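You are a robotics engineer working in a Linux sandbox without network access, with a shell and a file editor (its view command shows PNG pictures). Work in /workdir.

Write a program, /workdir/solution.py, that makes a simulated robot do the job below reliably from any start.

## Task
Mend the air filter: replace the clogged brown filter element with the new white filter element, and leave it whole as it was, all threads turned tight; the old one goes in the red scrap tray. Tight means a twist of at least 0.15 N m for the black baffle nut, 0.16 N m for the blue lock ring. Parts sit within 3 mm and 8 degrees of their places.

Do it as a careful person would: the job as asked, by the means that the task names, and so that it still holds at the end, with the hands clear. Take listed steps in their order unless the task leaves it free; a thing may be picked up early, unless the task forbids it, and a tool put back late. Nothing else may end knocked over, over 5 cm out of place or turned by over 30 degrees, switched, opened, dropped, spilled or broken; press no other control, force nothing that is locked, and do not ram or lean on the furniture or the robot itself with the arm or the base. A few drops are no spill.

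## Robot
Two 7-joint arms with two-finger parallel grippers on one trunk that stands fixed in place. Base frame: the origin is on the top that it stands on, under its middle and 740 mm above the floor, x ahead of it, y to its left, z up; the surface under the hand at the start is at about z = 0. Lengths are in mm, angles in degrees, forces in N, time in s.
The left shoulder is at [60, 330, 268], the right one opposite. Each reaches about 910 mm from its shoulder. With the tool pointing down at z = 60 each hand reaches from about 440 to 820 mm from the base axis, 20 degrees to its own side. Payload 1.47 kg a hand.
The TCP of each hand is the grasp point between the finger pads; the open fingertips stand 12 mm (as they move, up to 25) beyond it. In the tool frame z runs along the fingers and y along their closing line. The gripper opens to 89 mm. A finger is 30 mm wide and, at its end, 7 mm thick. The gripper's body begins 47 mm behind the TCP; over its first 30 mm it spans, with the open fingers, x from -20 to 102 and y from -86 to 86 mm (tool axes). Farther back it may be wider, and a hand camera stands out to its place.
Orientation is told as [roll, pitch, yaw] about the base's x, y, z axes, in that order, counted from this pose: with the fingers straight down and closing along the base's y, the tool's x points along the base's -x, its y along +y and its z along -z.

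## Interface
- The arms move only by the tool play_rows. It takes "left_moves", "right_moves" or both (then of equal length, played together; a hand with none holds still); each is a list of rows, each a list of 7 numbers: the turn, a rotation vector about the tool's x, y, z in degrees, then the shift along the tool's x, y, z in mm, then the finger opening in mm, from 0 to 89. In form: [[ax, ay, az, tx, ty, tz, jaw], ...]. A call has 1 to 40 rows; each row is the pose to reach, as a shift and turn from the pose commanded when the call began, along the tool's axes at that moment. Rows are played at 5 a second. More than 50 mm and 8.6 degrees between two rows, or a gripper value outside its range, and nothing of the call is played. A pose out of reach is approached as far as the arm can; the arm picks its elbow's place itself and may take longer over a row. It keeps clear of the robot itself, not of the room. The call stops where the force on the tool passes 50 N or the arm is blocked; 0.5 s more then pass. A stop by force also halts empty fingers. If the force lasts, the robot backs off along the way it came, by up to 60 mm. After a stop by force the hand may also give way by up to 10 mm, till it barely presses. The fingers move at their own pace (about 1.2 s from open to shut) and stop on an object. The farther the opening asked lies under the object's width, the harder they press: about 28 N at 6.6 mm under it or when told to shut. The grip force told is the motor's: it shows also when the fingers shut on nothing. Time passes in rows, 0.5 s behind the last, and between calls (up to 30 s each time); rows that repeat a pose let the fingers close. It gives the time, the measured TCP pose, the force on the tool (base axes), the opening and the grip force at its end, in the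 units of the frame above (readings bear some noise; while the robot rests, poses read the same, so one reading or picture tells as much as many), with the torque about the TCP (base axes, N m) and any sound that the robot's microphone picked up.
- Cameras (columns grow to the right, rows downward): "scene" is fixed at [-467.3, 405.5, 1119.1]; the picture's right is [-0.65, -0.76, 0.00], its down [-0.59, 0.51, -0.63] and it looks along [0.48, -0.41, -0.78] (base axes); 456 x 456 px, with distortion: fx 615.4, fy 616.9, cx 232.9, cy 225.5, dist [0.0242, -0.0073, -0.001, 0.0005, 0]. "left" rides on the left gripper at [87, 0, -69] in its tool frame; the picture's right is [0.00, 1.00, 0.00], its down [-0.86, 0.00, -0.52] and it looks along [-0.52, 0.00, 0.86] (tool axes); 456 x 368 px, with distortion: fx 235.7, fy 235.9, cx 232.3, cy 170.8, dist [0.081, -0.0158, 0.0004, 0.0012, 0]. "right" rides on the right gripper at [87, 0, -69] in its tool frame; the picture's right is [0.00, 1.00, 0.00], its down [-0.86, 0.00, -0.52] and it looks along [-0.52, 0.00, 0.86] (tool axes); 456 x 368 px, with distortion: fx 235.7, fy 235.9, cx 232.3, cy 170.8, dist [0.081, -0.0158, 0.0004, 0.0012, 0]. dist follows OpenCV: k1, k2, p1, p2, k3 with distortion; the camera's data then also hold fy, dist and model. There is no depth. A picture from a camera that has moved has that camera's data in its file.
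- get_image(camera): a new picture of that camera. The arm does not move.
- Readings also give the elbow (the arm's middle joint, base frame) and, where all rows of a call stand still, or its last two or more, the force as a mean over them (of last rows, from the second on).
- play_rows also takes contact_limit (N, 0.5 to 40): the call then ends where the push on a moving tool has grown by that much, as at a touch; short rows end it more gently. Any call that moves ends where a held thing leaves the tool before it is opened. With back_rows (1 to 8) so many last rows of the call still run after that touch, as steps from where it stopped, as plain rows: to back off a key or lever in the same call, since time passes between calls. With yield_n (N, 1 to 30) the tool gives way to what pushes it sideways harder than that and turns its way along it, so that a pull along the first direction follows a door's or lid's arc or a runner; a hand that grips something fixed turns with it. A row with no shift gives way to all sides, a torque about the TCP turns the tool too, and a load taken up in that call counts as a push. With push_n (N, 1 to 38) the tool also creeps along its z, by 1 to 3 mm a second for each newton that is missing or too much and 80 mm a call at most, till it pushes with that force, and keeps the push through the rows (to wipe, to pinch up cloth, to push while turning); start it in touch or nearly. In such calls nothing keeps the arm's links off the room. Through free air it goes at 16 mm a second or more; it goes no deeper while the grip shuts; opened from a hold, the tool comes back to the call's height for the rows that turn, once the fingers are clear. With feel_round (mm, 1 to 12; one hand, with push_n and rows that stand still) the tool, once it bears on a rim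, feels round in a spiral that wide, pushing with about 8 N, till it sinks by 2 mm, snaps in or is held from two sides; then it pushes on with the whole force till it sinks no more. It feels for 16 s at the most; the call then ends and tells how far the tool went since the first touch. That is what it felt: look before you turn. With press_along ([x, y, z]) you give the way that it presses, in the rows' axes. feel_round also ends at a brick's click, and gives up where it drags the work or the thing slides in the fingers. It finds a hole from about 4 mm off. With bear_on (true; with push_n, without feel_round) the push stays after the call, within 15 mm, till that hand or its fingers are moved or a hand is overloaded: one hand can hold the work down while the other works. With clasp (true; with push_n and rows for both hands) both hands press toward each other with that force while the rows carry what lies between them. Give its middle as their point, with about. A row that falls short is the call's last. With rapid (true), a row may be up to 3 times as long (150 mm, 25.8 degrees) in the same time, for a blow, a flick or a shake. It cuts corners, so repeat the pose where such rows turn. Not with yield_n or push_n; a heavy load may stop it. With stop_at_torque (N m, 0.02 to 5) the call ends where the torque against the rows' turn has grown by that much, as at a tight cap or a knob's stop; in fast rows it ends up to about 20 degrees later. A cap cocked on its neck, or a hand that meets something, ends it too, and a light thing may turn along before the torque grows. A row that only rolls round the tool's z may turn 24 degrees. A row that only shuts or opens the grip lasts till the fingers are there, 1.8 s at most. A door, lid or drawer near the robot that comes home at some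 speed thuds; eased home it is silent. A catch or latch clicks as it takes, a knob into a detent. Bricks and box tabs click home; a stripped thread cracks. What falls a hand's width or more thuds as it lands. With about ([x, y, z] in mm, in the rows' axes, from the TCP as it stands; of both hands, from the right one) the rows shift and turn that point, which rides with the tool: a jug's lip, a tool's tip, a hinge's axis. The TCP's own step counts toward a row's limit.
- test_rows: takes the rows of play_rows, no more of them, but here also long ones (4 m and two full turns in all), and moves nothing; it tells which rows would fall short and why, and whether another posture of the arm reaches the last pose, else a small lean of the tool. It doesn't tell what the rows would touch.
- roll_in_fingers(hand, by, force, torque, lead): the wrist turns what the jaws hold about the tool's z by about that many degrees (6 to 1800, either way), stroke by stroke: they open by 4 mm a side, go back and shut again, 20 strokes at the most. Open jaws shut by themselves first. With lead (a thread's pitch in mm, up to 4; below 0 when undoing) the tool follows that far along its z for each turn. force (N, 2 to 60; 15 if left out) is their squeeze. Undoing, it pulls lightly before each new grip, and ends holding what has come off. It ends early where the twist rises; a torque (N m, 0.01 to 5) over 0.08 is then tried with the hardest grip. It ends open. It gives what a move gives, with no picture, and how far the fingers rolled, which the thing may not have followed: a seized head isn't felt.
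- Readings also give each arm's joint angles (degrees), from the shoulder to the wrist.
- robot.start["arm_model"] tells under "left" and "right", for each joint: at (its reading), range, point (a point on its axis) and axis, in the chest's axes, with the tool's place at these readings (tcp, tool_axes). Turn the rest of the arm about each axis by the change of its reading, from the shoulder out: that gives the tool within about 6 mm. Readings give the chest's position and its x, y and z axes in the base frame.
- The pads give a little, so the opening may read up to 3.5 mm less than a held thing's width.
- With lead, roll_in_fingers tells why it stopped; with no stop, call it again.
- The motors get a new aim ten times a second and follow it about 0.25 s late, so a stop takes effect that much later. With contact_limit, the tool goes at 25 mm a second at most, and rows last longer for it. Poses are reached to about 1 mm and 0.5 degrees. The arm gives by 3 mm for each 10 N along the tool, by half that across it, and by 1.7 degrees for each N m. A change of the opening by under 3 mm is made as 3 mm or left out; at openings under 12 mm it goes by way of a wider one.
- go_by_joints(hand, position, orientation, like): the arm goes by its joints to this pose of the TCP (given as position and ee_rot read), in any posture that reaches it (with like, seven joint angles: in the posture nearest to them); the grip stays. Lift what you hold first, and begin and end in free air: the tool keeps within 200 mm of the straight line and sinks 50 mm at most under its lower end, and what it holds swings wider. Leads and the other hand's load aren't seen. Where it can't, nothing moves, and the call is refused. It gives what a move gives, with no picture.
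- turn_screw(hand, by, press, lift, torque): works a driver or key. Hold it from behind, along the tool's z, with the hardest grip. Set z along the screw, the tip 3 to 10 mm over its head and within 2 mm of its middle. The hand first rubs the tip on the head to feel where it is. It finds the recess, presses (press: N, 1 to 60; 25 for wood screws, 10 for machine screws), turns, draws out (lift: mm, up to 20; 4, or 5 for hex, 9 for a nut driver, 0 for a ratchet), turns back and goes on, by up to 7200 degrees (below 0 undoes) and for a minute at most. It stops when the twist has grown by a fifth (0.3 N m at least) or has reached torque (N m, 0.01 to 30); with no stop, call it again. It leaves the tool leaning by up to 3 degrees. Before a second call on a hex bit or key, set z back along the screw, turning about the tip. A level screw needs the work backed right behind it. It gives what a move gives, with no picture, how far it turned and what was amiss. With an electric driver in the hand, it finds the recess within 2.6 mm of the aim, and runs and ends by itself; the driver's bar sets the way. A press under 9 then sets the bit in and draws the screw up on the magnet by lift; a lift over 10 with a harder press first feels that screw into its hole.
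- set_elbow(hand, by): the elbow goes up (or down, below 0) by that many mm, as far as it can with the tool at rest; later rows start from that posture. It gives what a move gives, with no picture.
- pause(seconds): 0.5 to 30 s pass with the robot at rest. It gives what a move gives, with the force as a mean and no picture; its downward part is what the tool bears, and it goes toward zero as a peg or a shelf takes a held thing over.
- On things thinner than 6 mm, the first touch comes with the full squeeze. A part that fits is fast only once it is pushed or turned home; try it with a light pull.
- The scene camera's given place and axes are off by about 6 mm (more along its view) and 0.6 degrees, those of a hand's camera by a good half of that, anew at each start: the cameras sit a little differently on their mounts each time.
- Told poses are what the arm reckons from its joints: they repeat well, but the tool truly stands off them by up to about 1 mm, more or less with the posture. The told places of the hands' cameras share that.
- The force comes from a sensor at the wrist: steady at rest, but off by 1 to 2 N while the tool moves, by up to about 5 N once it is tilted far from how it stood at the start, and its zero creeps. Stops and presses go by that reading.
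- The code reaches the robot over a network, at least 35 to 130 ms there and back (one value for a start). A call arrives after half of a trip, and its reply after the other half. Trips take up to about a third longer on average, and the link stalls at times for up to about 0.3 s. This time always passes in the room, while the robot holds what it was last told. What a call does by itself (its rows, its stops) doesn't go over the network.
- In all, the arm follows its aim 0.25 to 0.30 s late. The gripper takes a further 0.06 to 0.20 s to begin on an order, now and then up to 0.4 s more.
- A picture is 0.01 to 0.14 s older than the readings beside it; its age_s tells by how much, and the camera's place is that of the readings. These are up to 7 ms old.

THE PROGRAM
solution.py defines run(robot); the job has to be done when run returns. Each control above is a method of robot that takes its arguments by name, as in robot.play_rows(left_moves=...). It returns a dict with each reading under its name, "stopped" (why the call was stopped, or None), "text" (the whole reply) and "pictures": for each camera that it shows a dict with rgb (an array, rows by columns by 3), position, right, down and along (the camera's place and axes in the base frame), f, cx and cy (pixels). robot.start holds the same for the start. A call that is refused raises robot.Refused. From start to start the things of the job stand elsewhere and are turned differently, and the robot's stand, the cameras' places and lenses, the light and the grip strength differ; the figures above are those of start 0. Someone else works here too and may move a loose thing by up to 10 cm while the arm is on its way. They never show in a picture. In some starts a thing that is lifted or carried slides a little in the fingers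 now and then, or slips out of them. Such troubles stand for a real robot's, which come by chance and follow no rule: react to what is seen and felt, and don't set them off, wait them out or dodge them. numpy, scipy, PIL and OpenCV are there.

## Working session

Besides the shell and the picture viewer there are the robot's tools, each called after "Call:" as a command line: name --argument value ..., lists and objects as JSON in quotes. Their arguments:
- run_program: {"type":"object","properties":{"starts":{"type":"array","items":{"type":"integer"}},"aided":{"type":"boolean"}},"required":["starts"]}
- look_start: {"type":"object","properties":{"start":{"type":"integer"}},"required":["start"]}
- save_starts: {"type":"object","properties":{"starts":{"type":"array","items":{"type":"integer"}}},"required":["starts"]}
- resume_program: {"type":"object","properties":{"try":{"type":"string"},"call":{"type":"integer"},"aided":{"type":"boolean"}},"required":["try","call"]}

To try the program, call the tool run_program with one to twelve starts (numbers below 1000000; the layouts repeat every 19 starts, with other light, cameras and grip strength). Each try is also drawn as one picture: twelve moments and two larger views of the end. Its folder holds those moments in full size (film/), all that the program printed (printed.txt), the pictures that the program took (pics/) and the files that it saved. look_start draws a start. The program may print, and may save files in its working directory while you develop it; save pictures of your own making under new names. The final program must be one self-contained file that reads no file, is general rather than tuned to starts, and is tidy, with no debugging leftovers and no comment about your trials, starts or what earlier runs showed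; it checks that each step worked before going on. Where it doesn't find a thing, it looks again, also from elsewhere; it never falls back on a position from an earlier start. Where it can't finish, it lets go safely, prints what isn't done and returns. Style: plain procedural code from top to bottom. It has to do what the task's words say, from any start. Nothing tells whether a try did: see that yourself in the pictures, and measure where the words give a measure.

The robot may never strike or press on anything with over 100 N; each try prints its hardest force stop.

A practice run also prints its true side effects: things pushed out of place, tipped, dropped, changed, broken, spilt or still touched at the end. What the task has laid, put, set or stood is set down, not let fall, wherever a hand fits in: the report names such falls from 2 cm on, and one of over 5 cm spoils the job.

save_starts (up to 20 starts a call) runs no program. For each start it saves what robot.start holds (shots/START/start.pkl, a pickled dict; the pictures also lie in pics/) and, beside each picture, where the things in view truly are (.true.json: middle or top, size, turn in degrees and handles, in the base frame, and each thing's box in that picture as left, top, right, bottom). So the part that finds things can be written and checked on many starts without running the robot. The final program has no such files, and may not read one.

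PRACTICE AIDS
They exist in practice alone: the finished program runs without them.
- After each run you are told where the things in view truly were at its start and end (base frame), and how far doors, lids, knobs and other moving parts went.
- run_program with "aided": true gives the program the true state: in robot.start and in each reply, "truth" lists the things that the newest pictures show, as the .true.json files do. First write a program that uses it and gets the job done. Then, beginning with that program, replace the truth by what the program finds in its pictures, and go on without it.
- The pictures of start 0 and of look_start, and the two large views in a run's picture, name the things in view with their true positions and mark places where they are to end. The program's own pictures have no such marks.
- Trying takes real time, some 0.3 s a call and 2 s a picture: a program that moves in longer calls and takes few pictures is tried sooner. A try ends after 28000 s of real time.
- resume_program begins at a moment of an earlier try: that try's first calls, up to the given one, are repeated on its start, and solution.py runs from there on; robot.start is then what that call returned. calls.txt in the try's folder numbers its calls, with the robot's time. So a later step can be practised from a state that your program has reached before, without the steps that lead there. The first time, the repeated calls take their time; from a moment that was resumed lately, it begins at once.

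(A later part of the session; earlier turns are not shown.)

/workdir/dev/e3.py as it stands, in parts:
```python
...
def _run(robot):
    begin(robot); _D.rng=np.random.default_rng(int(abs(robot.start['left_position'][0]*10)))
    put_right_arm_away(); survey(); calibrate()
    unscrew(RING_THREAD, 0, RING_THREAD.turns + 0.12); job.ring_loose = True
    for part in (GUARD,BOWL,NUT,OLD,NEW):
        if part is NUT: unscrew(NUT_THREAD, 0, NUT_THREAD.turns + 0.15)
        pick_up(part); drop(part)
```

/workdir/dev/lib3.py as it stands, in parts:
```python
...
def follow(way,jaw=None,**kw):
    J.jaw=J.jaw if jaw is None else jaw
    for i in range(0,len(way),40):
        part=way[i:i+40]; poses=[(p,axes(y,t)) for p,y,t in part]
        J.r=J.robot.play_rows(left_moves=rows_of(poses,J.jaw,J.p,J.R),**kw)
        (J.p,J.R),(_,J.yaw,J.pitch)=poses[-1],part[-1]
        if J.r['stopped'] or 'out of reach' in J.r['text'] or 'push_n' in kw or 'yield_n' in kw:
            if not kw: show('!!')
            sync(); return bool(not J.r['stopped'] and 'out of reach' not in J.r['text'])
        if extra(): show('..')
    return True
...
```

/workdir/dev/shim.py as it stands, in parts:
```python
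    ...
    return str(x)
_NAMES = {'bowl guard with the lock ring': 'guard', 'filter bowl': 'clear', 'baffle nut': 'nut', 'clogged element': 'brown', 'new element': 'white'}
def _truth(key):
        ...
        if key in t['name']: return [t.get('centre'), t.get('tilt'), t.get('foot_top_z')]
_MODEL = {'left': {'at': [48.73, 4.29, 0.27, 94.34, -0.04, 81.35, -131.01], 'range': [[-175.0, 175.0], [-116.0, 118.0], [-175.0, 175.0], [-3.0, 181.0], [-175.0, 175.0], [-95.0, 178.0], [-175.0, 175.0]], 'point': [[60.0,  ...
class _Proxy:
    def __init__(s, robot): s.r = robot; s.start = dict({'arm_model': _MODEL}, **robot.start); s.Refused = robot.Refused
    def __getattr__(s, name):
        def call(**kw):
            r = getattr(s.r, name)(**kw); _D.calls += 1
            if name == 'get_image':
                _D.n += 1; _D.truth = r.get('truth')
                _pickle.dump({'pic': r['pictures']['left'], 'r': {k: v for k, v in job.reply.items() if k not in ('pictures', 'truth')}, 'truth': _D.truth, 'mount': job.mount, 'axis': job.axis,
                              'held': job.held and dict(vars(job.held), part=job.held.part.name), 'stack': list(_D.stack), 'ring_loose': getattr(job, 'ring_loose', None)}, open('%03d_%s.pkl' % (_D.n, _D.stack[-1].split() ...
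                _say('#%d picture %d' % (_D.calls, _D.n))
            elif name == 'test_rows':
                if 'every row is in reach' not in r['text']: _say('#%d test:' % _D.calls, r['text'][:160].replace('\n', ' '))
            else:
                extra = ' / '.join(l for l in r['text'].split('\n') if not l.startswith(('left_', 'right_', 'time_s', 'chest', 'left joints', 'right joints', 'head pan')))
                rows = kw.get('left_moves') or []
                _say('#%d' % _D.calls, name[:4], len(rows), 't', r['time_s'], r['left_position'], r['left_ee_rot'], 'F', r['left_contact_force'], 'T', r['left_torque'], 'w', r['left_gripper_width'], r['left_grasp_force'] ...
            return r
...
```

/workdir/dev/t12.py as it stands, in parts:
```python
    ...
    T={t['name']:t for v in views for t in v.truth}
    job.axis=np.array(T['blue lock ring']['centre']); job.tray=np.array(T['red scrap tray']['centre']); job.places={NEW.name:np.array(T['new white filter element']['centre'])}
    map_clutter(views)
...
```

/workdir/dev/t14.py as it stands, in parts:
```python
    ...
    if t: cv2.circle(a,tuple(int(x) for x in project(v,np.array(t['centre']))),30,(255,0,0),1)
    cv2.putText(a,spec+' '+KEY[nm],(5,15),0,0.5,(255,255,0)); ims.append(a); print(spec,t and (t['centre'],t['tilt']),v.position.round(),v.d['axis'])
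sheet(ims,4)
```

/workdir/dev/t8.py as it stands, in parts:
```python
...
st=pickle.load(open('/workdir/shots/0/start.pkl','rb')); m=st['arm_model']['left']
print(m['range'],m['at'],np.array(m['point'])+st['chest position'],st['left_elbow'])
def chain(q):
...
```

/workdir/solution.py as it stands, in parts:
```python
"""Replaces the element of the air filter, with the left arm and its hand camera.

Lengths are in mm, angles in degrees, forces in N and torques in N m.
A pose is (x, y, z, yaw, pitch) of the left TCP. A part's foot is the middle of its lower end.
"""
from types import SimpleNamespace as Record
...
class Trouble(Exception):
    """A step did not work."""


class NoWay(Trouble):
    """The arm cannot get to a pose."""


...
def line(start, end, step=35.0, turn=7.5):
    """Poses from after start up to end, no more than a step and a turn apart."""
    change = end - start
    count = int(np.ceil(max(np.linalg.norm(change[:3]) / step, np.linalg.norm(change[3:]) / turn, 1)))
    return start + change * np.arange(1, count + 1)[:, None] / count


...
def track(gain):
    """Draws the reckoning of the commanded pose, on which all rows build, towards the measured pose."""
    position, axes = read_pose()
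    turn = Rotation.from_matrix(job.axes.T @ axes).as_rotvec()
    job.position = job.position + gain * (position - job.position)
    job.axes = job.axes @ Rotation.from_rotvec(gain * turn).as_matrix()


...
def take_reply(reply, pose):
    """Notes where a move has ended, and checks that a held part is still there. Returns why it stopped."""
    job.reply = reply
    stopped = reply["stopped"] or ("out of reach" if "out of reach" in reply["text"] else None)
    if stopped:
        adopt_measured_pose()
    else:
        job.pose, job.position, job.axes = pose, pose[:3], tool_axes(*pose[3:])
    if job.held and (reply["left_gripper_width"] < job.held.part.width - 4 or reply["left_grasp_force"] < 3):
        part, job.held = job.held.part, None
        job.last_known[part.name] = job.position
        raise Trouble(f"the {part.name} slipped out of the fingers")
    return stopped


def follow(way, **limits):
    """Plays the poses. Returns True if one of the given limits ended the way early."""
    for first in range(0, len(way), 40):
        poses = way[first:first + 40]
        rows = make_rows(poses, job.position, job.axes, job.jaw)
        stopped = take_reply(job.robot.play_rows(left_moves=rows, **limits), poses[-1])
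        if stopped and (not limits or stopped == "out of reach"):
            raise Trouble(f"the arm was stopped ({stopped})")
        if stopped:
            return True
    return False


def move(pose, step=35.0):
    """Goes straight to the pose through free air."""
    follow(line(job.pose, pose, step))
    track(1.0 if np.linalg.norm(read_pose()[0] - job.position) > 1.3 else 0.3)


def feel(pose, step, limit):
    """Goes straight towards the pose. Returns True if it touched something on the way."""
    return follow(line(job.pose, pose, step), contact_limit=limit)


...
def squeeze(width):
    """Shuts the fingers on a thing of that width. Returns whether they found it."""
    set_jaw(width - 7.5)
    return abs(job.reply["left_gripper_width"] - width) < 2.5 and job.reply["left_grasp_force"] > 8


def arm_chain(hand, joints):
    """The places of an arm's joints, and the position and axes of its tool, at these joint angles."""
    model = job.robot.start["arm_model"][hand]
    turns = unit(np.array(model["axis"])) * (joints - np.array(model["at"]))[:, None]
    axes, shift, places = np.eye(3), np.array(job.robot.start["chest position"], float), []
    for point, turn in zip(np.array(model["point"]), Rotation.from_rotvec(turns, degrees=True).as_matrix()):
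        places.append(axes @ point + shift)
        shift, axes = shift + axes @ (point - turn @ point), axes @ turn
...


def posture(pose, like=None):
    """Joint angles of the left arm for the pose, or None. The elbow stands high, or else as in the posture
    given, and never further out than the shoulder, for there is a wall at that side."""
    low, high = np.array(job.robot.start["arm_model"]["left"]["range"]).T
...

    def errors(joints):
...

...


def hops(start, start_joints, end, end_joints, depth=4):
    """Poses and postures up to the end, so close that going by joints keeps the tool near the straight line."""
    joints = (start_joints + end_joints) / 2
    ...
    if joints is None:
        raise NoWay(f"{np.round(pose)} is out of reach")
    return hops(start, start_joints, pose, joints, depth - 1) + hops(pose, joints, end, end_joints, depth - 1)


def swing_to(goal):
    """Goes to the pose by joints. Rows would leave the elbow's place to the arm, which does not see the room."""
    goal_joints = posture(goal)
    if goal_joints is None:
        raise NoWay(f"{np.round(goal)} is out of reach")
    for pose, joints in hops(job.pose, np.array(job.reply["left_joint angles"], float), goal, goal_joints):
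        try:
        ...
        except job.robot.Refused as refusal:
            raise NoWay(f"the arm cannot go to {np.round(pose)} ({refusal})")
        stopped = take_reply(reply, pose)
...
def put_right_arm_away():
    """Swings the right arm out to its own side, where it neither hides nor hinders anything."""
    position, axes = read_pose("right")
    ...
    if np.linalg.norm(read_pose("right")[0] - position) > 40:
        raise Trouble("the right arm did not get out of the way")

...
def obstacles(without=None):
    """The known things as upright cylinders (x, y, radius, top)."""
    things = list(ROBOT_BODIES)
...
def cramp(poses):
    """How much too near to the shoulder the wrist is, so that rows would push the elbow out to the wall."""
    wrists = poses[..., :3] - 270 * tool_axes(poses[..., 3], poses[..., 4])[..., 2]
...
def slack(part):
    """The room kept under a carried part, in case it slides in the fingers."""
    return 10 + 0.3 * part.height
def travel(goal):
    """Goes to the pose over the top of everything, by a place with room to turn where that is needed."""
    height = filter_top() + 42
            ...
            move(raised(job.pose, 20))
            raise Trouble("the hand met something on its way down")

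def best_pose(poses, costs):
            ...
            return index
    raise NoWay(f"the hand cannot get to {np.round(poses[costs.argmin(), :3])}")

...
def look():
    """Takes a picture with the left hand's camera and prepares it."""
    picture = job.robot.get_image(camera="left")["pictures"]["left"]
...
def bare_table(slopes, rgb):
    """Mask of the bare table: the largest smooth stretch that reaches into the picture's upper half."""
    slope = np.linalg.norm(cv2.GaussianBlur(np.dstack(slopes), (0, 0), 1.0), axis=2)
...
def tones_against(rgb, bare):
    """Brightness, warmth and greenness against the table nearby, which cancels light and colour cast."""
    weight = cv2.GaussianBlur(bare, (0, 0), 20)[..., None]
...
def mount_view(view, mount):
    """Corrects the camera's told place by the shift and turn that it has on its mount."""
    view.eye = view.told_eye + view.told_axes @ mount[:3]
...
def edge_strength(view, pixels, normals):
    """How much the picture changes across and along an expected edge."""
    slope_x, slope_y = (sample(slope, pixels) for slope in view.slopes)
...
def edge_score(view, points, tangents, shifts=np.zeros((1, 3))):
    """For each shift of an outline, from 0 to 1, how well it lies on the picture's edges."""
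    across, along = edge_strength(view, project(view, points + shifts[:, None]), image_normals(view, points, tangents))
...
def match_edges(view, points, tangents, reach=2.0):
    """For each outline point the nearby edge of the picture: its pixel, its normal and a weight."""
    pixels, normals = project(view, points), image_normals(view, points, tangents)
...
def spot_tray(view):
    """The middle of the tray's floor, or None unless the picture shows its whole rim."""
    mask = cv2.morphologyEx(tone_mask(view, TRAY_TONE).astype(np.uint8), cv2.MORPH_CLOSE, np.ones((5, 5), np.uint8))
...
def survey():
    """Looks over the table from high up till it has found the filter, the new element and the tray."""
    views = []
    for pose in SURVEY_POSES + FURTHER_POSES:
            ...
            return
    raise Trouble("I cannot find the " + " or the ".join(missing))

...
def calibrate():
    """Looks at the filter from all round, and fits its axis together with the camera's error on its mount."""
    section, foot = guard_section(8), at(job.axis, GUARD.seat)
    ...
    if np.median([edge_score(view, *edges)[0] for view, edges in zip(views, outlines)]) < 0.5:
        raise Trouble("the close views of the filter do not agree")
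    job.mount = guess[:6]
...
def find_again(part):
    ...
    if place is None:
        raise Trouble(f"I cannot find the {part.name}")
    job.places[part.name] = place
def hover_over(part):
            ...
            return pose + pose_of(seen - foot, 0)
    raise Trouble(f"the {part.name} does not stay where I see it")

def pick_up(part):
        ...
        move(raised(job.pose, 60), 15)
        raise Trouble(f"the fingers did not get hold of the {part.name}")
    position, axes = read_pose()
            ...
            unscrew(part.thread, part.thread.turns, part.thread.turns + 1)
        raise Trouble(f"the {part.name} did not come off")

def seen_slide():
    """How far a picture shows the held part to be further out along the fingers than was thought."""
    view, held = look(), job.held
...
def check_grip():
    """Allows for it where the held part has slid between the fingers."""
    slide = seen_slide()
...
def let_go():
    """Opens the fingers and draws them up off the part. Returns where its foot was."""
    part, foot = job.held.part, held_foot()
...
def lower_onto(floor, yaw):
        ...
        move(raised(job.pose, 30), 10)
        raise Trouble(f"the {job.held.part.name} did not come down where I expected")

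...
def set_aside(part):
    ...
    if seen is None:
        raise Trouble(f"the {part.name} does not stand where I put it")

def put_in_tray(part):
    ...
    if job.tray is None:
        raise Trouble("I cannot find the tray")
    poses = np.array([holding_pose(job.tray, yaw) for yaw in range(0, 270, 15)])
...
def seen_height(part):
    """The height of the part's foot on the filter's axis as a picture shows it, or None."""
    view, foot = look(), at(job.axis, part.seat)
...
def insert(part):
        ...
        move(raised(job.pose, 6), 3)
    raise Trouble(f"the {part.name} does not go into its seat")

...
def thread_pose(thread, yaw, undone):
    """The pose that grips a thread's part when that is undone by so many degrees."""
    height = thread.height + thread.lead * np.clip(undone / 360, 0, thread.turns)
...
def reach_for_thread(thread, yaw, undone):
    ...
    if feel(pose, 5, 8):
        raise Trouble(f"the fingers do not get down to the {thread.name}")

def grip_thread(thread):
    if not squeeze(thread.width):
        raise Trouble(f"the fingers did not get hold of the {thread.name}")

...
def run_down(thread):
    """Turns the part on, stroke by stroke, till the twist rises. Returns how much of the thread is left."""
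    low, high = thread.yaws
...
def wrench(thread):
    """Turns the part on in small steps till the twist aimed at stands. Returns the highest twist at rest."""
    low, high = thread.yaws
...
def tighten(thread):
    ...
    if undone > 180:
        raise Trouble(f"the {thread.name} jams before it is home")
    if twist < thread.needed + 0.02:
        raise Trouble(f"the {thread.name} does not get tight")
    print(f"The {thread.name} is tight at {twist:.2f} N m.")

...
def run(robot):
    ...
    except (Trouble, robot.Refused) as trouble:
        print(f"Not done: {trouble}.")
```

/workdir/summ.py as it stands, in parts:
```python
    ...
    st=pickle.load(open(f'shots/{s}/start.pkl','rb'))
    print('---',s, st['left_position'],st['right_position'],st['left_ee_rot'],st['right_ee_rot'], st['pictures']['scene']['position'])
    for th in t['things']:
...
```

```bash
cd /workdir && cat > dev/main.py <<'E'
"""Replaces the element of the air filter, with the left arm and its hand camera.

Lengths are in mm, angles in degrees, forces in N and torques in N m.
A pose is (x, y, z, yaw, pitch) of the left TCP. Every part is round; its foot is the middle of its lower end.
"""
from types import SimpleNamespace as Record

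import cv2
import numpy as np
from scipy.optimize import least_squares
from scipy.spatial.transform import Rotation

UP = np.array([0.0, 0.0, 1.0])
FINGERS_DOWN = np.diag([-1.0, 1.0, -1.0])
ANY = 9.0
ATTEMPTS = 5

# The robot's own fixed bodies, as upright cylinders (x, y, radius, top).
ROBOT_BODIES = [(0, 0, 55, 900), (50, 0, 37, 145), (60, 330, 66, 900), (60, -330, 66, 400)]
RIGHT_ARM_AWAY = [-150, 15, 45, 110, 0, 50, 90]
LEFT_SHOULDER = (60, 330)
WORK_YAW = 225
STEEPEST_PITCH = 70
TURNING_PLACES = [(240, 0), (240, 100), (320, 150), (210, -90)]
SURVEY_POSES = [(300, -130, 380, 0, 30), (330, 130, 380, 0, 30), (300, 110, 330, 0, 0)]
FURTHER_POSES = [(230, -200, 350, 0, 10), (260, -60, 330, 60, 10), (380, 160, 340, 90, 0), (240, -120, 340, 225, 0)]
MAP_CELL = 4
MAP_POINTS = np.dstack([*np.mgrid[-100:700:MAP_CELL, -600:600:MAP_CELL], np.zeros((200, 300))])

# A thread has its lead and its number of turns. The hand works it at a pitch, with the TCP at an offset from
# the axis and at a height (when tight), in strokes between two yaws; it aims well above the needed twist.
RING_THREAD = Record(name="lock ring", lead=2.0, turns=2.0, width=57.6, needed=0.16, aim=0.3,
                     pitch=30, offset=7.6, height=80.4, yaws=(-10, 70))
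NUT_THREAD = Record(name="baffle nut", lead=1.0, turns=6.2, width=29.6, needed=0.15, aim=0.27,
                    pitch=0, offset=0.0, height=115.5, yaws=(170, 262))

# What is known of a part:
#   section   its outline as (radius, height); the guard's depends on the lock ring, see section_of
#   tone      the limits of its brightness, warmth and greenness against the table
#   patch     (radius, height) of a circle on it that has this tone
#   sure      the edge score that close views of it exceed
#   width     the opening that holds it; grip: the TCP's height over its foot when it does
#   seat      the height of its foot in the filter; entry: the height from which it can touch on the way there
#   tilts     those at which it can rest when it has fallen over
#   mark      how far up its axis the tone's middle then is; waist: how far up the fingers then take it
ELEMENT = dict(section=[(7, 0), (12.25, 0), (12.25, 36), (7, 36)], radius=12.4, height=36, patch=(9.7, 36),
               width=24.6, grip=44, seat=52, entry=99, thread=None, tilts=(90,), mark=18, waist=29)
OLD = Record(name="clogged element", tone=((-ANY, 0.14, -0.16), (-0.08, 0.9, 0.1)), sure=0.55, **ELEMENT)
NEW = Record(name="new element", tone=((0.1, -0.16, -0.1), (ANY, 0.16, 0.1)), sure=0.5, **ELEMENT)
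NUT = Record(name="baffle nut", section=[(3, 0), (15, 0), (15, 12), (0, 14.5), (0, 10), (3, 10)], radius=15,
             height=14.5, tone=((-ANY, -0.2, -0.15), (-0.33, 0.18, 0.12)), patch=(8, 13), sure=0.58,
             width=29.6, grip=27.5, seat=94.2, entry=99, thread=NUT_THREAD, tilts=(88, 180), mark=7, waist=21)
BOWL = Record(name="filter bowl", radius=21, height=86,
              section=[(0, 0), (21.4, 0), (21.4, 6.6), (18.6, 6.6), (18.6, 63.5), (17.2, 68.2), (13.4, 72),
                       (8.7, 74.3), (4.9, 75.3), (4.9, 83.3), (3.2, 85.8), (0, 85.8)],
              tone=((-ANY, 0.25, 0.02), (ANY, ANY, 0.6)), patch=(2, 84), sure=0.37,
              width=38.2, grip=63, seat=52, entry=103, thread=None, tilts=(92,), mark=80, waist=46)
GUARD = Record(name="bowl guard", section=None, radius=29, height=58,
               tone=((-ANY, -ANY, -0.3), (-0.05, -0.2, 0.1)), patch=(26, 12), sure=0.52,
               width=44.5, grip=51, seat=61, entry=146, thread=RING_THREAD, tilts=(96,), mark=4, waist=46)
PARTS = (GUARD, BOWL, NUT, OLD, NEW)
TRAY = Record(tone=((-ANY, 0.42, -ANY), (ANY, ANY, -0.22)), size=(100, 130), rim=35, floor=4)

job = Record()


class Trouble(Exception):
    """A step did not work."""


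class NoWay(Trouble):
    """The arm cannot get to a pose."""


# ------------------------------------------------------------------------------------------------ geometry

def unit(vectors):
    return vectors / (np.linalg.norm(vectors, axis=-1, keepdims=True) + 1e-9)


def direction(azimuth):
    angle = np.radians(azimuth)
    return np.stack([np.cos(angle), np.sin(angle), 0 * angle], -1)


def circle(radius, count=12):
    return radius * direction(np.arange(count) * 360 / count)


def square_grid(reach, step):
    steps = np.arange(-reach, reach + step / 2, step)
    return np.array([(x, y, 0) for x in steps for y in steps], float)


def at(place, height):
    return np.array([place[0], place[1], height], float)


def apart(a, b):
    return np.linalg.norm(np.asarray(a)[..., :2] - np.asarray(b)[..., :2], axis=-1)


def tilt_of(axis):
    return np.degrees(np.arccos(np.clip(axis[2], -1, 1)))


def tool_axes(yaw, pitch=0.0, roll=0.0):
    angles = np.stack(np.broadcast_arrays(roll, pitch, yaw), -1)
    return Rotation.from_euler("xyz", angles, degrees=True).as_matrix() @ FINGERS_DOWN


def pose_of(position, yaw, pitch=0.0):
    return np.array([*position, yaw, pitch], float)


def raised(pose, by):
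    return pose + [0, 0, by, 0, 0]


def line(start, end, step=35.0, turn=7.5):
    """Poses from after start up to end, no more than a step and a turn apart."""
    change = end - start
    count = int(np.ceil(max(np.linalg.norm(change[:3]) / step, np.linalg.norm(change[3:]) / turn, 1)))
    return start + change * np.arange(1, count + 1)[:, None] / count


def section_of(part, foot):
    """The part's section when its foot is there. The lock ring hangs down from the guard as far as it can."""
    if part is not GUARD:
        return part.section
    on_thread = abs(foot[2] - GUARD.seat) < 4
    hang = np.clip(foot[2], 0, 8) - on_thread * np.clip(RING_THREAD.lead * RING_THREAD.undone / 360, 0, 4)
    return [(25.5, -hang), (29, -hang), (29, 16.3 - hang), (22.5, 16.3 - hang), (22.5, 58), (20.25, 58),
            (20.25, 0), (25.5, 0)]


def extent(part, axis):
    """How far the part reaches below and above its foot when its axis points that way."""
    radii, heights = np.array(section_of(part, np.zeros(3))).T
    spread = radii * np.hypot(axis[0], axis[1])
    return (spread - heights * axis[2]).max(), (spread + heights * axis[2]).max()


def middle_of(part, foot, axis):
    return foot + part.height / 2 * axis


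# ------------------------------------------------------------------------------------------------ moving

def read_pose(hand="left"):
    roll, pitch, yaw = job.reply[hand + "_ee_rot"]
    return np.array(job.reply[hand + "_position"], float), tool_axes(yaw, pitch, roll)


def read_twist():
    return job.reply["left_torque"][2]


def read_force():
    return np.array(job.reply["left_contact_force"], float)


def track(gain):
    """Draws the reckoning of the commanded pose, on which all rows build, towards the measured pose."""
    position, axes = read_pose()
    turn = Rotation.from_matrix(job.axes.T @ axes).as_rotvec()
    job.position = job.position + gain * (position - job.position)
    job.axes = job.axes @ Rotation.from_rotvec(gain * turn).as_matrix()


def adopt_measured_pose():
    job.position, job.axes = read_pose()
    _, pitch, yaw = job.reply["left_ee_rot"]
    job.pose = pose_of(job.position, job.pose[3] + (yaw - job.pose[3] + 180) % 360 - 180, pitch)


def make_rows(way, position, axes, jaw):
    turns = Rotation.from_matrix(axes.T @ tool_axes(way[:, 3], way[:, 4])).as_rotvec(degrees=True)
    return np.column_stack([turns, (way[:, :3] - position) @ axes, np.full(len(way), jaw)]).tolist()


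def take_reply(reply, pose):
    """Notes where a move has ended, and checks that a held part is still there. Returns why it stopped."""
    job.reply = reply
    stopped = reply["stopped"] or ("out of reach" if "out of reach" in reply["text"] else None)
    if stopped:
        adopt_measured_pose()
    else:
        job.pose, job.position, job.axes = pose, pose[:3], tool_axes(*pose[3:])
    if job.held and (reply["left_gripper_width"] < job.held.width - 4 or reply["left_grasp_force"] < 3):
        part, job.held = job.held.part, None
        part.last_place = job.position
        raise Trouble(f"the {part.name} slipped out of the fingers")
    return stopped


def follow(way, **limits):
    """Plays the poses. Returns True if one of the given limits ended the way early."""
    for first in range(0, len(way), 40):
        poses = way[first:first + 40]
        rows = make_rows(poses, job.position, job.axes, job.jaw)
        stopped = take_reply(job.robot.play_rows(left_moves=rows, **limits), poses[-1])
        if stopped and (not limits or stopped == "out of reach"):
            raise Trouble(f"the arm was stopped ({stopped})")
        if stopped:
            return True
    return False


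def move(pose, step=35.0):
    """Goes straight to the pose through free air."""
    follow(line(job.pose, pose, step))
    track(1.0 if np.linalg.norm(read_pose()[0] - job.position) > 1.3 else 0.3)


def feel(pose, step, limit):
    """Goes straight towards the pose. Returns True if it touched something on the way."""
    return follow(line(job.pose, pose, step), contact_limit=limit)


def set_jaw(opening):
    job.jaw = float(opening)
    follow(job.pose[None])


def squeeze(width):
    """Shuts the fingers on a thing of that width. Returns whether they found it."""
    set_jaw(width - 7.5)
    return abs(job.reply["left_gripper_width"] - width) < 2.5 and job.reply["left_grasp_force"] > 8


def arm_chain(hand, joints):
    """The places of an arm's joints, and the position and axes of its tool, at these joint angles."""
    model = job.robot.start["arm_model"][hand]
    turns = unit(np.array(model["axis"])) * (joints - np.array(model["at"]))[:, None]
    axes, shift, places = np.eye(3), np.array(job.robot.start["chest position"], float), []
    for point, turn in zip(np.array(model["point"]), Rotation.from_rotvec(turns, degrees=True).as_matrix()):
        places.append(axes @ point + shift)
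        shift, axes = shift + axes @ (point - turn @ point), axes @ turn
    return places, axes @ model["tcp"] + shift, axes @ np.array(model["tool_axes"]).T


def posture(pose, like=None):
    """Joint angles of the left arm for the pose, or None. The elbow stands high, or else as in the posture
    given, and never further out than the shoulder, for there is a wall at that side."""
    low, high = np.array(job.robot.start["arm_model"]["left"]["range"]).T
    wanted = tool_axes(*pose[3:])

    def errors(joints):
        places, position, axes = arm_chain("left", joints)
        elbow = places[3] - places[1]
        sideways = np.cross(unit(at(places[4] - places[1], 0)), elbow)[2]
        liking = [joints[0] / 80, sideways / 30] if like is None else (joints - like) / 20
        beyond = np.maximum(np.maximum(low + 4 - joints, joints - high + 4), 0)
        return np.concatenate([position - pose[:3], 200 * (axes - wanted).ravel(), beyond,
                               [max(elbow[1] + 5, 0) / 8], liking])

    fit = least_squares(errors, [30, -10, 20, 120, 0, 60, pose[3] - 125] if like is None else like, max_nfev=40)
    return fit.x if np.abs(fit.fun[:19]).max() < 2 and fit.fun[19] < 5 else None


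def hops(start, start_joints, end, end_joints, depth=4):
    """Poses and postures up to the end, so close that going by joints keeps the tool near the straight line."""
    joints = (start_joints + end_joints) / 2
    first, middle, last = (np.append(position, 100 * axes[:, 2]) for _, position, axes in
                           (arm_chain("left", angles) for angles in (start_joints, joints, end_joints)))
    if depth == 0 or np.linalg.norm(middle - (first + last) / 2) < 9:
        return [(end, end_joints)]
    pose = (start + end) / 2
    joints = posture(pose, joints)
    if joints is None:
        raise NoWay(f"{np.round(pose)} is out of reach")
    return hops(start, start_joints, pose, joints, depth - 1) + hops(pose, joints, end, end_joints, depth - 1)


def swing_to(goal):
    """Goes to the pose by joints. Rows would leave the elbow's place to the arm, which does not see the room."""
    goal_joints = posture(goal)
    if goal_joints is None:
        raise NoWay(f"{np.round(goal)} is out of reach")
    for pose, joints in hops(job.pose, np.array(job.reply["left_joint angles"], float), goal, goal_joints):
        try:
            reply = job.robot.go_by_joints(hand="left", position=pose[:3].tolist(), like=joints.tolist(),
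                                           orientation=[0.0, float(pose[4]), float((pose[3] + 180) % 360 - 180)])
        except job.robot.Refused as refusal:
            raise NoWay(f"the arm cannot go to {np.round(pose)} ({refusal})")
        stopped = take_reply(reply, pose)
        if stopped:
            raise Trouble(f"the arm was stopped ({stopped})")


def put_right_arm_away():
    """Swings the right arm out to its own side, where it neither hides nor hinders anything."""
    position, axes = read_pose("right")
    _, pitch, yaw = job.reply["right_ee_rot"]
    way = line(pose_of(position, yaw, pitch), pose_of((330, -560, 450), yaw, pitch))
    job.reply = job.robot.play_rows(right_moves=make_rows(way, position, axes, 89.0))
    _, position, axes = arm_chain("right", RIGHT_ARM_AWAY)
    orientation = Rotation.from_matrix(axes @ FINGERS_DOWN).as_euler("xyz", degrees=True)
    job.reply = job.robot.go_by_joints(hand="right", position=position.tolist(), orientation=orientation.tolist(),
                                       like=RIGHT_ARM_AWAY)
    if np.linalg.norm(read_pose("right")[0] - position) > 40:
        raise Trouble("the right arm did not get out of the way")


# ------------------------------------------------------------------------------------------------ keeping clear

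def on_filter(part):
    return part.foot is not None and job.axis is not None and apart(part.foot, job.axis) < 8


def filter_top():
    """How high the filter reaches. A part whose place is not known may be on it."""
    stacked = [part for part in PARTS if on_filter(part) or part.foot is None]
    return max([99] + [part.seat + part.height for part in stacked if not (job.held and job.held.part is part)])


def obstacles(without=None):
    """The known things as upright cylinders (x, y, radius, top)."""
    things = list(ROBOT_BODIES)
    if job.axis is not None:
        things += [(*job.axis[:2], 30, 70), (*job.axis[:2], 22, filter_top()), (*job.axis[:2], 58, 48)]
    if job.tray is not None and without is not OLD:
        things.append((*job.tray[:2], 76, TRAY.rim))
    for part in PARTS:
        if part.foot is not None and part is not without and not on_filter(part):
            things.append((*part.foot[:2], part.radius, part.foot[2] + part.height))
    return np.array(things, float)


def room_at(points):
    """The level distance to the nearest clutter that is none of the job's things."""
    cells = np.round((points[..., :2] - MAP_POINTS[0, 0, :2]) / MAP_CELL).astype(int)
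    rows, columns = np.moveaxis(np.clip(cells, 0, np.array(job.room.shape) - 1), -1, 0)
    return job.room[rows, columns] + job.lean[rows, columns] * points[..., 2] + 1000 * (points[..., 2] > 320)


def clearance(poses, jaw, without=None):
    """For each pose, the least gap between the hand, taken as balls, and the known things or the clutter."""
    balls = np.array([(0, side * (jaw / 2 + out), z, radius) for side in (-1, 1)
                      for out, z, radius in ((3, 10, 15), (10, -15, 17), (22, -55, 22))]
                     + [(0, -18, -105, 38), (0, 18, -105, 38), (0, 0, -160, 48), (0, 0, -230, 55), (0, 0, -280, 65),
                        (55, 0, -100, 25), (88, 0, -80, 32)])
    centres = poses[:, None, :3] + balls[:, :3] @ tool_axes(poses[:, 3], poses[:, 4]).transpose(0, 2, 1)
    things = obstacles(without)
    gaps = np.maximum(apart(centres[:, :, None], things) - things[:, 2], centres[..., 2:] - things[:, 3]).min(2)
    return (np.minimum(gaps, room_at(centres)) - balls[:, 3]).min(1)


def cramp(poses):
    """How much too near to the shoulder the wrist is, so that rows would push the elbow out to the wall."""
    wrists = poses[..., :3] - 270 * tool_axes(poses[..., 3], poses[..., 4])[..., 2]
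    return np.maximum(285 - apart(wrists, LEFT_SHOULDER), 0)


def slack(part):
    """The room kept under a carried part, in case it slides in the fingers."""
    return 10 + 0.3 * part.height


def travel(goal):
    """Goes to the pose over the top of everything, by a place with room to turn where that is needed."""
    height = filter_top() + 42
    if job.held:
        height = filter_top() + job.held.part.grip + 8 * (job.held.part is GUARD) + slack(job.held.part)
    start, end = (raised(pose, max(height - pose[2], 0)) for pose in (job.pose, goal))
    routes = [[end]] + [[pose_of(at(place, start[2]), *start[3:]), pose_of(at(place, end[2]), *end[3:]), end]
                        for place in TURNING_PLACES]

    def effort(route):
        way = np.vstack([line(a, b) for a, b in zip([start] + route, route)])
        return len(way) + np.maximum(20 - clearance(way, job.jaw), 0).sum()

    routes.sort(key=effort)
    if start[2] > job.pose[2] + 1:
        if cramp(start):
            swing_to(start)
        else:
            move(start, 20)
    for route in routes:
        try:
            for corner in route:
                swing_to(corner)
            break
        except NoWay:
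            if route is routes[-1]:
                raise
    if end[2] > goal[2] + 1:
        if cramp(goal):
            swing_to(goal)
        elif feel(goal, 5, 8):
            raise Trouble("the hand met something on its way down")


def best_pose(poses, costs):
    """The index of the cheapest pose in reach. Poses like those already tried in this step come last."""
    costs = costs + 0.4 * cramp(poses)
    for tried in job.tried_poses:
        costs = costs + 30 * (abs(poses - tried).max(1) < 20)
    for index in np.argsort(costs)[:40]:
        if posture(poses[index]) is not None and posture(raised(poses[index], 110)) is not None:
            job.tried_poses.append(poses[index])
            return index
    raise NoWay(f"the hand cannot get to {np.round(poses[costs.argmin(), :3])}")


def overlook(place, height, turn=0):
    """Brings the hand to that height above the place, turned by about that much and so that it has room."""
    poses = np.array([pose_of(at(place, height), yaw) for yaw in range(0, 270, 15)])
    costs = np.maximum(25 - clearance(poses, job.jaw), 0) + 0.05 * abs(abs(poses[:, 3] - job.pose[3]) - turn)
    travel(poses[best_pose(poses, costs)])


# ------------------------------------------------------------------------------------------------ pictures

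def bare_table(slopes, rgb):
    """Mask of the bare table: the largest smooth stretch that reaches into the picture's upper half."""
    slope = np.linalg.norm(cv2.GaussianBlur(np.dstack(slopes), (0, 0), 1.0), axis=2)
    smooth = (slope < max(0.011, 2.5 * np.median(slope))).astype(np.uint8)
    _, labels = cv2.connectedComponents(cv2.erode(smooth, cv2.getStructuringElement(cv2.MORPH_ELLIPSE, (9, 9))))
    upper = slice(len(labels) // 2)
    sizes = np.bincount(labels[upper].ravel(), weights=rgb[upper].min(2).ravel(), minlength=2)
    table = (labels == 1 + sizes[1:].argmax()).astype(np.uint8)
    return cv2.dilate(table, cv2.getStructuringElement(cv2.MORPH_ELLIPSE, (13, 13))).astype(np.float32)


def tones_against(rgb, bare):
    """Brightness, warmth and greenness against the table nearby, which cancels light and colour cast."""
    weight = cv2.GaussianBlur(bare, (0, 0), 20)[..., None]
    usual = np.median(rgb[bare > 0] if bare.any() else rgb[:, 0], 0)
    table = (cv2.GaussianBlur(rgb * bare[..., None], (0, 0), 20) + 0.01 * usual) / (weight + 0.01)
    mix = np.float32([[1 / 3, 1, -0.5], [1 / 3, 0, 1], [1 / 3, -1, -0.5]])
    return np.log((rgb + 10) / (table + 10)) @ mix


def tone_mask(view, tone):
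    return ((view.tones > tone[0]) & (view.tones < tone[1])).all(2).astype(np.float32)


def make_view(picture):
    rgb = cv2.GaussianBlur(picture["rgb"].astype(np.float32), (0, 0), 0.8)
    level = cv2.GaussianBlur(rgb, (0, 0), 4) + 25
    mix = np.float32([[1 / 3, 1.2, -0.6], [1 / 3, 0, 1.2], [1 / 3, -1.2, -0.6]])
    slopes = [cv2.Sobel(rgb, cv2.CV_32F, dx, 1 - dx) / 8 / level @ mix for dx in (1, 0)]
    bare = bare_table(slopes, rgb)
    return Record(slopes=slopes, bare=bare, tones=tones_against(rgb, bare),
                  told_eye=np.array(picture["position"], float),
                  told_axes=np.column_stack([picture[key] for key in ("right", "down", "along")]),
                  matrix=np.array([[picture["f"], 0, picture["cx"]],
                                   [0, picture.get("fy", picture["f"]), picture["cy"]], [0, 0, 1]]),
                  dist=np.array(picture.get("dist", np.zeros(5)), float))


def mount_view(view, mount):
    """Corrects the camera's told place by the shift and turn that it has on its mount."""
    view.eye = view.told_eye + view.told_axes @ mount[:3]
    view.axes = view.told_axes @ Rotation.from_rotvec(mount[3:], degrees=True).as_matrix()
    return view


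def look():
    """Takes a picture with the left hand's camera and prepares it."""
    return mount_view(make_view(job.robot.get_image(camera="left")["pictures"]["left"]), job.mount)


def views_around(place, height):
    """Pictures from above the place, and then from further off, for as long as more are asked for."""
    for count, pose in enumerate([None, None] + SURVEY_POSES + FURTHER_POSES):
        try:
            if pose is None:
                overlook(place, height + 50 * count, 90 * count)
            else:
                travel(np.array(pose, float))
        except NoWay:
            continue
        yield look()


def project(view, points):
    local = (points - view.eye) @ view.axes
    x, y = np.moveaxis(np.clip(local[..., :2] / np.maximum(local[..., 2:], 1), -1.3, 1.3), -1, 0)
    k1, k2, p1, p2, k3 = view.dist
    r2 = x * x + y * y
    gain = 1 + r2 * (k1 + r2 * (k2 + r2 * k3))
    bent = np.stack([x * gain + 2 * p1 * x * y + p2 * (r2 + 2 * x * x),
                     y * gain + 2 * p2 * x * y + p1 * (r2 + 2 * y * y)], -1)
    return bent * np.diag(view.matrix)[:2] + view.matrix[:2, 2]


def back_project(view, pixels, height):
    flat = cv2.undistortPoints(np.reshape(pixels, (-1, 1, 2)).astype(float), view.matrix, view.dist)[:, 0]
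    rays = np.column_stack([flat, np.ones(len(flat))]) @ view.axes.T
    points = view.eye + rays * ((height - view.eye[2]) / np.minimum(rays[:, 2:], -0.05))
    return points.reshape(np.shape(pixels)[:-1] + (3,))


def sample(image, pixels):
    flat = pixels.reshape(-1, pixels.shape[-2], 2).astype(np.float32)
    return cv2.remap(image, flat, None, cv2.INTER_LINEAR, borderValue=0).reshape(pixels.shape[:-1] + image.shape[2:])


# ------------------------------------------------------------------------------------------------ fitting outlines

def outline(view, section, foot, axis):
    """The edges that a round part shows in the view, as points with their tangents."""
    eye = view.eye - foot + [0.01, 0.02, 0.03]
    side = unit(eye - axis * (eye @ axis))
    frame = np.array([side, np.cross(axis, side), axis])
    eye = frame @ eye
    corners = np.array(section, float)
    runs = np.roll(corners, -1, 0) - corners
    normals = unit(runs)[:, ::-1] * [1, -1]
    points, tangents = [], []
    for (r, z), run, normal, before in zip(corners, runs, normals, np.roll(normals, 1, 0)):
        cos, sin, _ = circle(1, int(12 + 2.4 * r)).T
        facing = [n[0] * (eye[0] * cos - r) + n[1] * (eye[2] - z) > 0 for n in (normal, before)]
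        rim = (facing[0] | facing[1] if normal @ before < 0.5 else facing[0] ^ facing[1]) & (r > 0)
        points.append(np.column_stack([r * cos, r * sin, z + 0 * cos])[rim])
        tangents.append(np.column_stack([-sin, cos, 0 * cos])[rim])
        cos = (r - normal[1] * (eye[2] - z) / max(normal[0], 1e-6)) / eye[0]
        if normal[0] > 0 and abs(cos) < 1:
            count = int(np.hypot(*run) / 2.5) + 1
            radii, heights = ([r, z] + run * (np.arange(count)[:, None] + 0.5) / count).T
            for sin in np.sqrt(1 - cos * cos) * np.array([-1, 1]):
                points.append(np.column_stack([radii * cos, radii * sin, heights]))
                tangents.append(np.tile(unit(np.array([run[0] * cos, run[0] * sin, run[1]])), (count, 1)))
    points, tangents = np.vstack(points), np.vstack(tangents)
    solid = cv2.fillPoly(np.zeros((700, 200), np.uint8), [np.int32(np.round(corners * 5 + [0, 100]))], 1)
    solid = cv2.erode(solid, np.ones((3, 3), np.uint8))
    rays = points + unit(eye - points) * np.arange(1.0, 90.0)[:, None, None]
    hidden = sample(solid, np.dstack([np.hypot(rays[..., 0], rays[..., 1]) * 5, rays[..., 2] * 5 + 100])).any(0)
    return Record(view=view, foot=foot, points=points[~hidden] @ frame + foot, tangents=tangents[~hidden] @ frame)


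def moved(edges, foot, turn=np.eye(3)):
    return Record(view=edges.view, foot=foot, points=(edges.points - edges.foot) @ turn.T + foot,
                  tangents=edges.tangents @ turn.T)


def image_normals(edges):
    step = unit(project(edges.view, edges.points + 0.3 * edges.tangents) - project(edges.view, edges.points))
    return step[..., ::-1] * [1, -1]


def edge_strength(view, pixels, normals):
    """How much the picture changes across and along an expected edge."""
    slope_x, slope_y = (sample(slope, pixels) for slope in view.slopes)
    nx, ny = normals[..., :1], normals[..., 1:]
    return np.linalg.norm(slope_x * nx + slope_y * ny, axis=-1), np.linalg.norm(slope_x * ny - slope_y * nx, axis=-1)


def edge_score(edges, shifts=np.zeros((1, 3))):
    """For each shift of an outline, from 0 to 1, how well it lies on the picture's edges."""
    across, along = edge_strength(edges.view, project(edges.view, edges.points + shifts[:, None]), image_normals(edges))
    clean = np.maximum(across - along, 0)
    return (clean / (clean + 0.025)).mean(1)


def match_edges(edges, reach=2.0):
    """For each outline point the nearby edge of the picture: its pixel, its normal and a weight."""
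    pixels, normals = project(edges.view, edges.points), image_normals(edges)
    steps = np.arange(-reach, reach + 0.01, 0.25)
    across, along = edge_strength(edges.view, pixels + steps[:, None, None] * normals, normals)
    best, top = across.argmax(0), across.max(0)
    crest = np.maximum(across - 0.8 * top, 0)
    offsets = steps @ crest / (crest.sum(0) + 1e-9)
    clean = np.maximum(top - along[best, np.arange(len(best))], 0)
    weights = clean / (clean + 0.03) * (best > 0) * (best < len(steps) - 1)
    return pixels + offsets[:, None] * normals, normals, weights


def edge_errors(outlines, matches):
    return np.concatenate([((project(edges.view, edges.points) - pixels) * normals).sum(1) * weights
                           for edges, (pixels, normals, weights) in zip(outlines, matches)])


def best_shift(views, section, foot, axis, shifts):
    """The part, shifted to where its outline lies best: its foot, its axis and the edge score."""
    scores = np.mean([edge_score(outline(view, section, foot, axis), shifts) for view in views], 0)
    return Record(foot=foot + shifts[scores.argmax()], axis=axis, score=scores.max())


def fit_outline(views, section, guess, shifts, turn=0.0):
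    """Refines the guess. It may move along the shifts and turn about the upright, each as far as is likely."""
    outlines = [outline(view, section, guess.foot, guess.axis) for view in views]

    def placed(amounts):
        foot = guess.foot + amounts[1:] @ shifts
        rotation = Rotation.from_rotvec(amounts[0] * turn * UP, degrees=True).as_matrix()
        return [moved(edges, foot, rotation) for edges in outlines], rotation

    amounts = np.zeros(1 + len(shifts))
    for reach in (3.0, 2.0, 1.75):
        matches = [match_edges(edges, reach) for edges in placed(amounts)[0]]
        amounts = least_squares(lambda a: np.append(edge_errors(placed(a)[0], matches), 0.5 * a), amounts,
                                loss="soft_l1", f_scale=0.4).x
    fitted, rotation = placed(amounts)
    return Record(foot=fitted[0].foot, axis=rotation @ guess.axis, score=np.mean([edge_score(e) for e in fitted]))


def fit_resting(views, part, foot, axis, reach):
    """The best fit of the part where it rests in about that way, within reach of that foot."""
    section = section_of(part, foot)
    guess = best_shift(views, section, foot, axis, square_grid(reach, 1))
    return fit_outline(views, section, guess, 3 * np.eye(3)[:2], turn=4.0 * (abs(axis[2]) < 0.9))


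def best_fit(fits):
    return max(fits, key=lambda fit: fit.score, default=Record(foot=None, axis=UP, score=0.0))


# ------------------------------------------------------------------------------------------------ finding things

def tone_spots(view, tone, radius, height):
    """The places at that height where a circle of that radius has the tone and its surroundings have not."""
    rows, columns = view.bare.shape
    centres = back_project(view, np.dstack(np.meshgrid(np.arange(0, columns, 2), np.arange(0, rows, 2))), height)
    mask = tone_mask(view, tone)
    inner, outer = (sample(mask, project(view, centres + circle(r)[:, None, None])).mean(0)
                    for r in (radius, 1.3 * radius + 9))
    colour = cv2.GaussianBlur(inner - outer, (0, 0), 0.7)
    peaks = (colour > 0.2) & (colour >= cv2.dilate(colour, np.ones((7, 7), np.uint8)))
    spots = []
    for spot in centres[peaks][np.argsort(-colour[peaks])]:
        if all(apart(spot, other) > 7 for other in spots):
            spots.append(spot)
    return spots


def table_around(view, place, radius):
    """Whether the picture shows bare table at that distance from the place."""
    return sample(view.bare, project(view, at(place, 0) + circle(radius, 24))).mean() > 0.25


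def spot_standing(view, part, floor, apron):
    """The best fit of the part standing upright at that height, with bare table around it."""
    radius, height = part.patch
    spots = [spot for spot in tone_spots(view, part.tone, radius, floor + height) if table_around(view, spot, apron)]
    return best_fit(fit_resting([view], part, at(spot, floor), UP, 7) for spot in spots[:6])


def spot_tray(view):
    """The middle of the tray's floor, or None unless the picture shows its whole rim."""
    mask = cv2.morphologyEx(tone_mask(view, TRAY.tone).astype(np.uint8), cv2.MORPH_CLOSE, np.ones((5, 5), np.uint8))
    for contour in cv2.findContours(mask, cv2.RETR_EXTERNAL, cv2.CHAIN_APPROX_NONE)[0]:
        middle, size, _ = cv2.minAreaRect(back_project(view, contour[:, 0], TRAY.rim)[:, :2].astype(np.float32))
        excess = np.sort(size) - TRAY.size
        inside = contour.min() > 1 and (contour.max(0) < np.array(mask.shape[::-1]) - 2).all()
        if inside and excess.min() > -10 and excess.max() < 28:
            return at(middle, TRAY.floor)
    return None


def map_clutter(views):
    """Maps the distance to whatever stands on the table besides the robot and the job's things. A front that
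    faces the robot, short of the back wall, is the leaflet's, which leans away."""
    free = np.any([sample(view.bare, project(view, MAP_POINTS)) > 0.5 for view in views], 0)
    for place, radius in [(job.axis, 105), (job.tray, 100), (NEW.foot, 45)] + [(body, 120) for body in ROBOT_BODIES]:
        free |= apart(MAP_POINTS, place) < radius
    free |= MAP_POINTS[..., 0] < 110
    free = cv2.morphologyEx(free.astype(np.uint8), cv2.MORPH_CLOSE, np.ones((3, 3), np.uint8))
    outside, inside = (cv2.distanceTransform(mask, cv2.DIST_L2, 5) for mask in (free, 1 - free))
    job.room = MAP_CELL * (outside - inside)
    facing = np.clip(-np.gradient(cv2.GaussianBlur(job.room, (0, 0), 2), MAP_CELL, axis=0), 0, 1)
    job.lean = 0.4 * facing ** 2 * (MAP_POINTS[..., 0] + facing * job.room < 520)


def set_filter_axis(place):
    job.axis = at(place, 0)
    for part in (GUARD, BOWL, NUT, OLD):
        part.foot = at(place, part.seat)


def survey():
    """Looks over the table from high up till it has found the filter, the new element and the tray.
    Returns the views, of which each further attempt takes more."""
    views, guards, elements = [], [], []
    for pose in SURVEY_POSES + FURTHER_POSES:
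        travel(np.array(pose, float))
        views.append(look())
        guards.append(spot_standing(views[-1], GUARD, GUARD.seat, 90))
        elements.append(spot_standing(views[-1], NEW, 0, 32))
        if job.tray is None:
            job.tray = spot_tray(views[-1])
        found = {"filter": best_fit(guards).score > 0.42, NEW.name: best_fit(elements).score > 0.42,
                 "tray": job.tray is not None}
        if all(found.values()) and len(views) >= len(SURVEY_POSES) + job.attempt:
            set_filter_axis(best_fit(guards).foot)
            NEW.foot = best_fit(elements).foot
            return views
    raise Trouble("I cannot find the " + " or the ".join(name for name in found if not found[name]))


def calibrate():
    """Looks at the filter from all round, and fits its axis together with the camera's error on its mount."""
    foot, section = GUARD.foot, section_of(GUARD, GUARD.foot)
    outlines = []
    for pose in ((0, 0, 200, 262, 0), (0, 0, 172, WORK_YAW, 0), (0, 0, 200, 180, 0), (40, 40, 230, 100, 0),
                 (40, 0, 185, 60, 30), (40, 0, 230, 0, 30)):
        travel(pose + pose_of(job.axis, 0))
        view = look()
        outlines.append(outline(view, section, best_shift([view], section, foot, UP, square_grid(16, 1)).foot, UP))
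    matches = [match_edges(edges) for edges in outlines]

    def errors(guess):
        for edges in outlines:
            mount_view(edges.view, guess[:6])
        placed = [moved(edges, foot + [*guess[6:], 0]) for edges in outlines]
        return np.concatenate([guess[:3] / 8, guess[3:6] / 0.8, edge_errors(placed, matches)])

    guess = np.zeros(8)
    for _ in range(3):
        guess = least_squares(errors, guess, loss="soft_l1", f_scale=0.4).x
        seen = foot + [*guess[6:], 0]
        outlines = [outline(mount_view(edges.view, guess[:6]), section, seen, UP) for edges in outlines]
        matches = [match_edges(edges, 1.75) for edges in outlines]
    if np.median([edge_score(edges) for edges in outlines]) < 0.5:
        raise Trouble("the close views of the filter do not agree")
    job.mount = guess[:6]
    set_filter_axis(seen)


def find_things():
    views = survey()
    map_clutter(views)
    calibrate()
    map_clutter([mount_view(view, job.mount) for view in views])


def find_tray():
    for view in views_around(job.tray, 225):
        tray = spot_tray(view)
        if tray is not None:
            job.tray = tray
            return view
    raise Trouble("I cannot find the tray")


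def in_tray(place):
    return apart(place, job.tray) < min(TRAY.size) / 2 + 5


def possible_rests(view, part):
    """The feet and axes with which a lost part may rest: back on the filter, or where the picture shows its tone."""
    things = obstacles(part)

    def spots(radius, height):
        return [spot for spot in tone_spots(view, part.tone, radius, height)
                if room_at(at(spot, 0)) > -15 and (apart(spot, things) > 0.7 * things[:, 2]).all()
                and (in_tray(spot) or table_around(view, spot, part.radius + 25))][:4]

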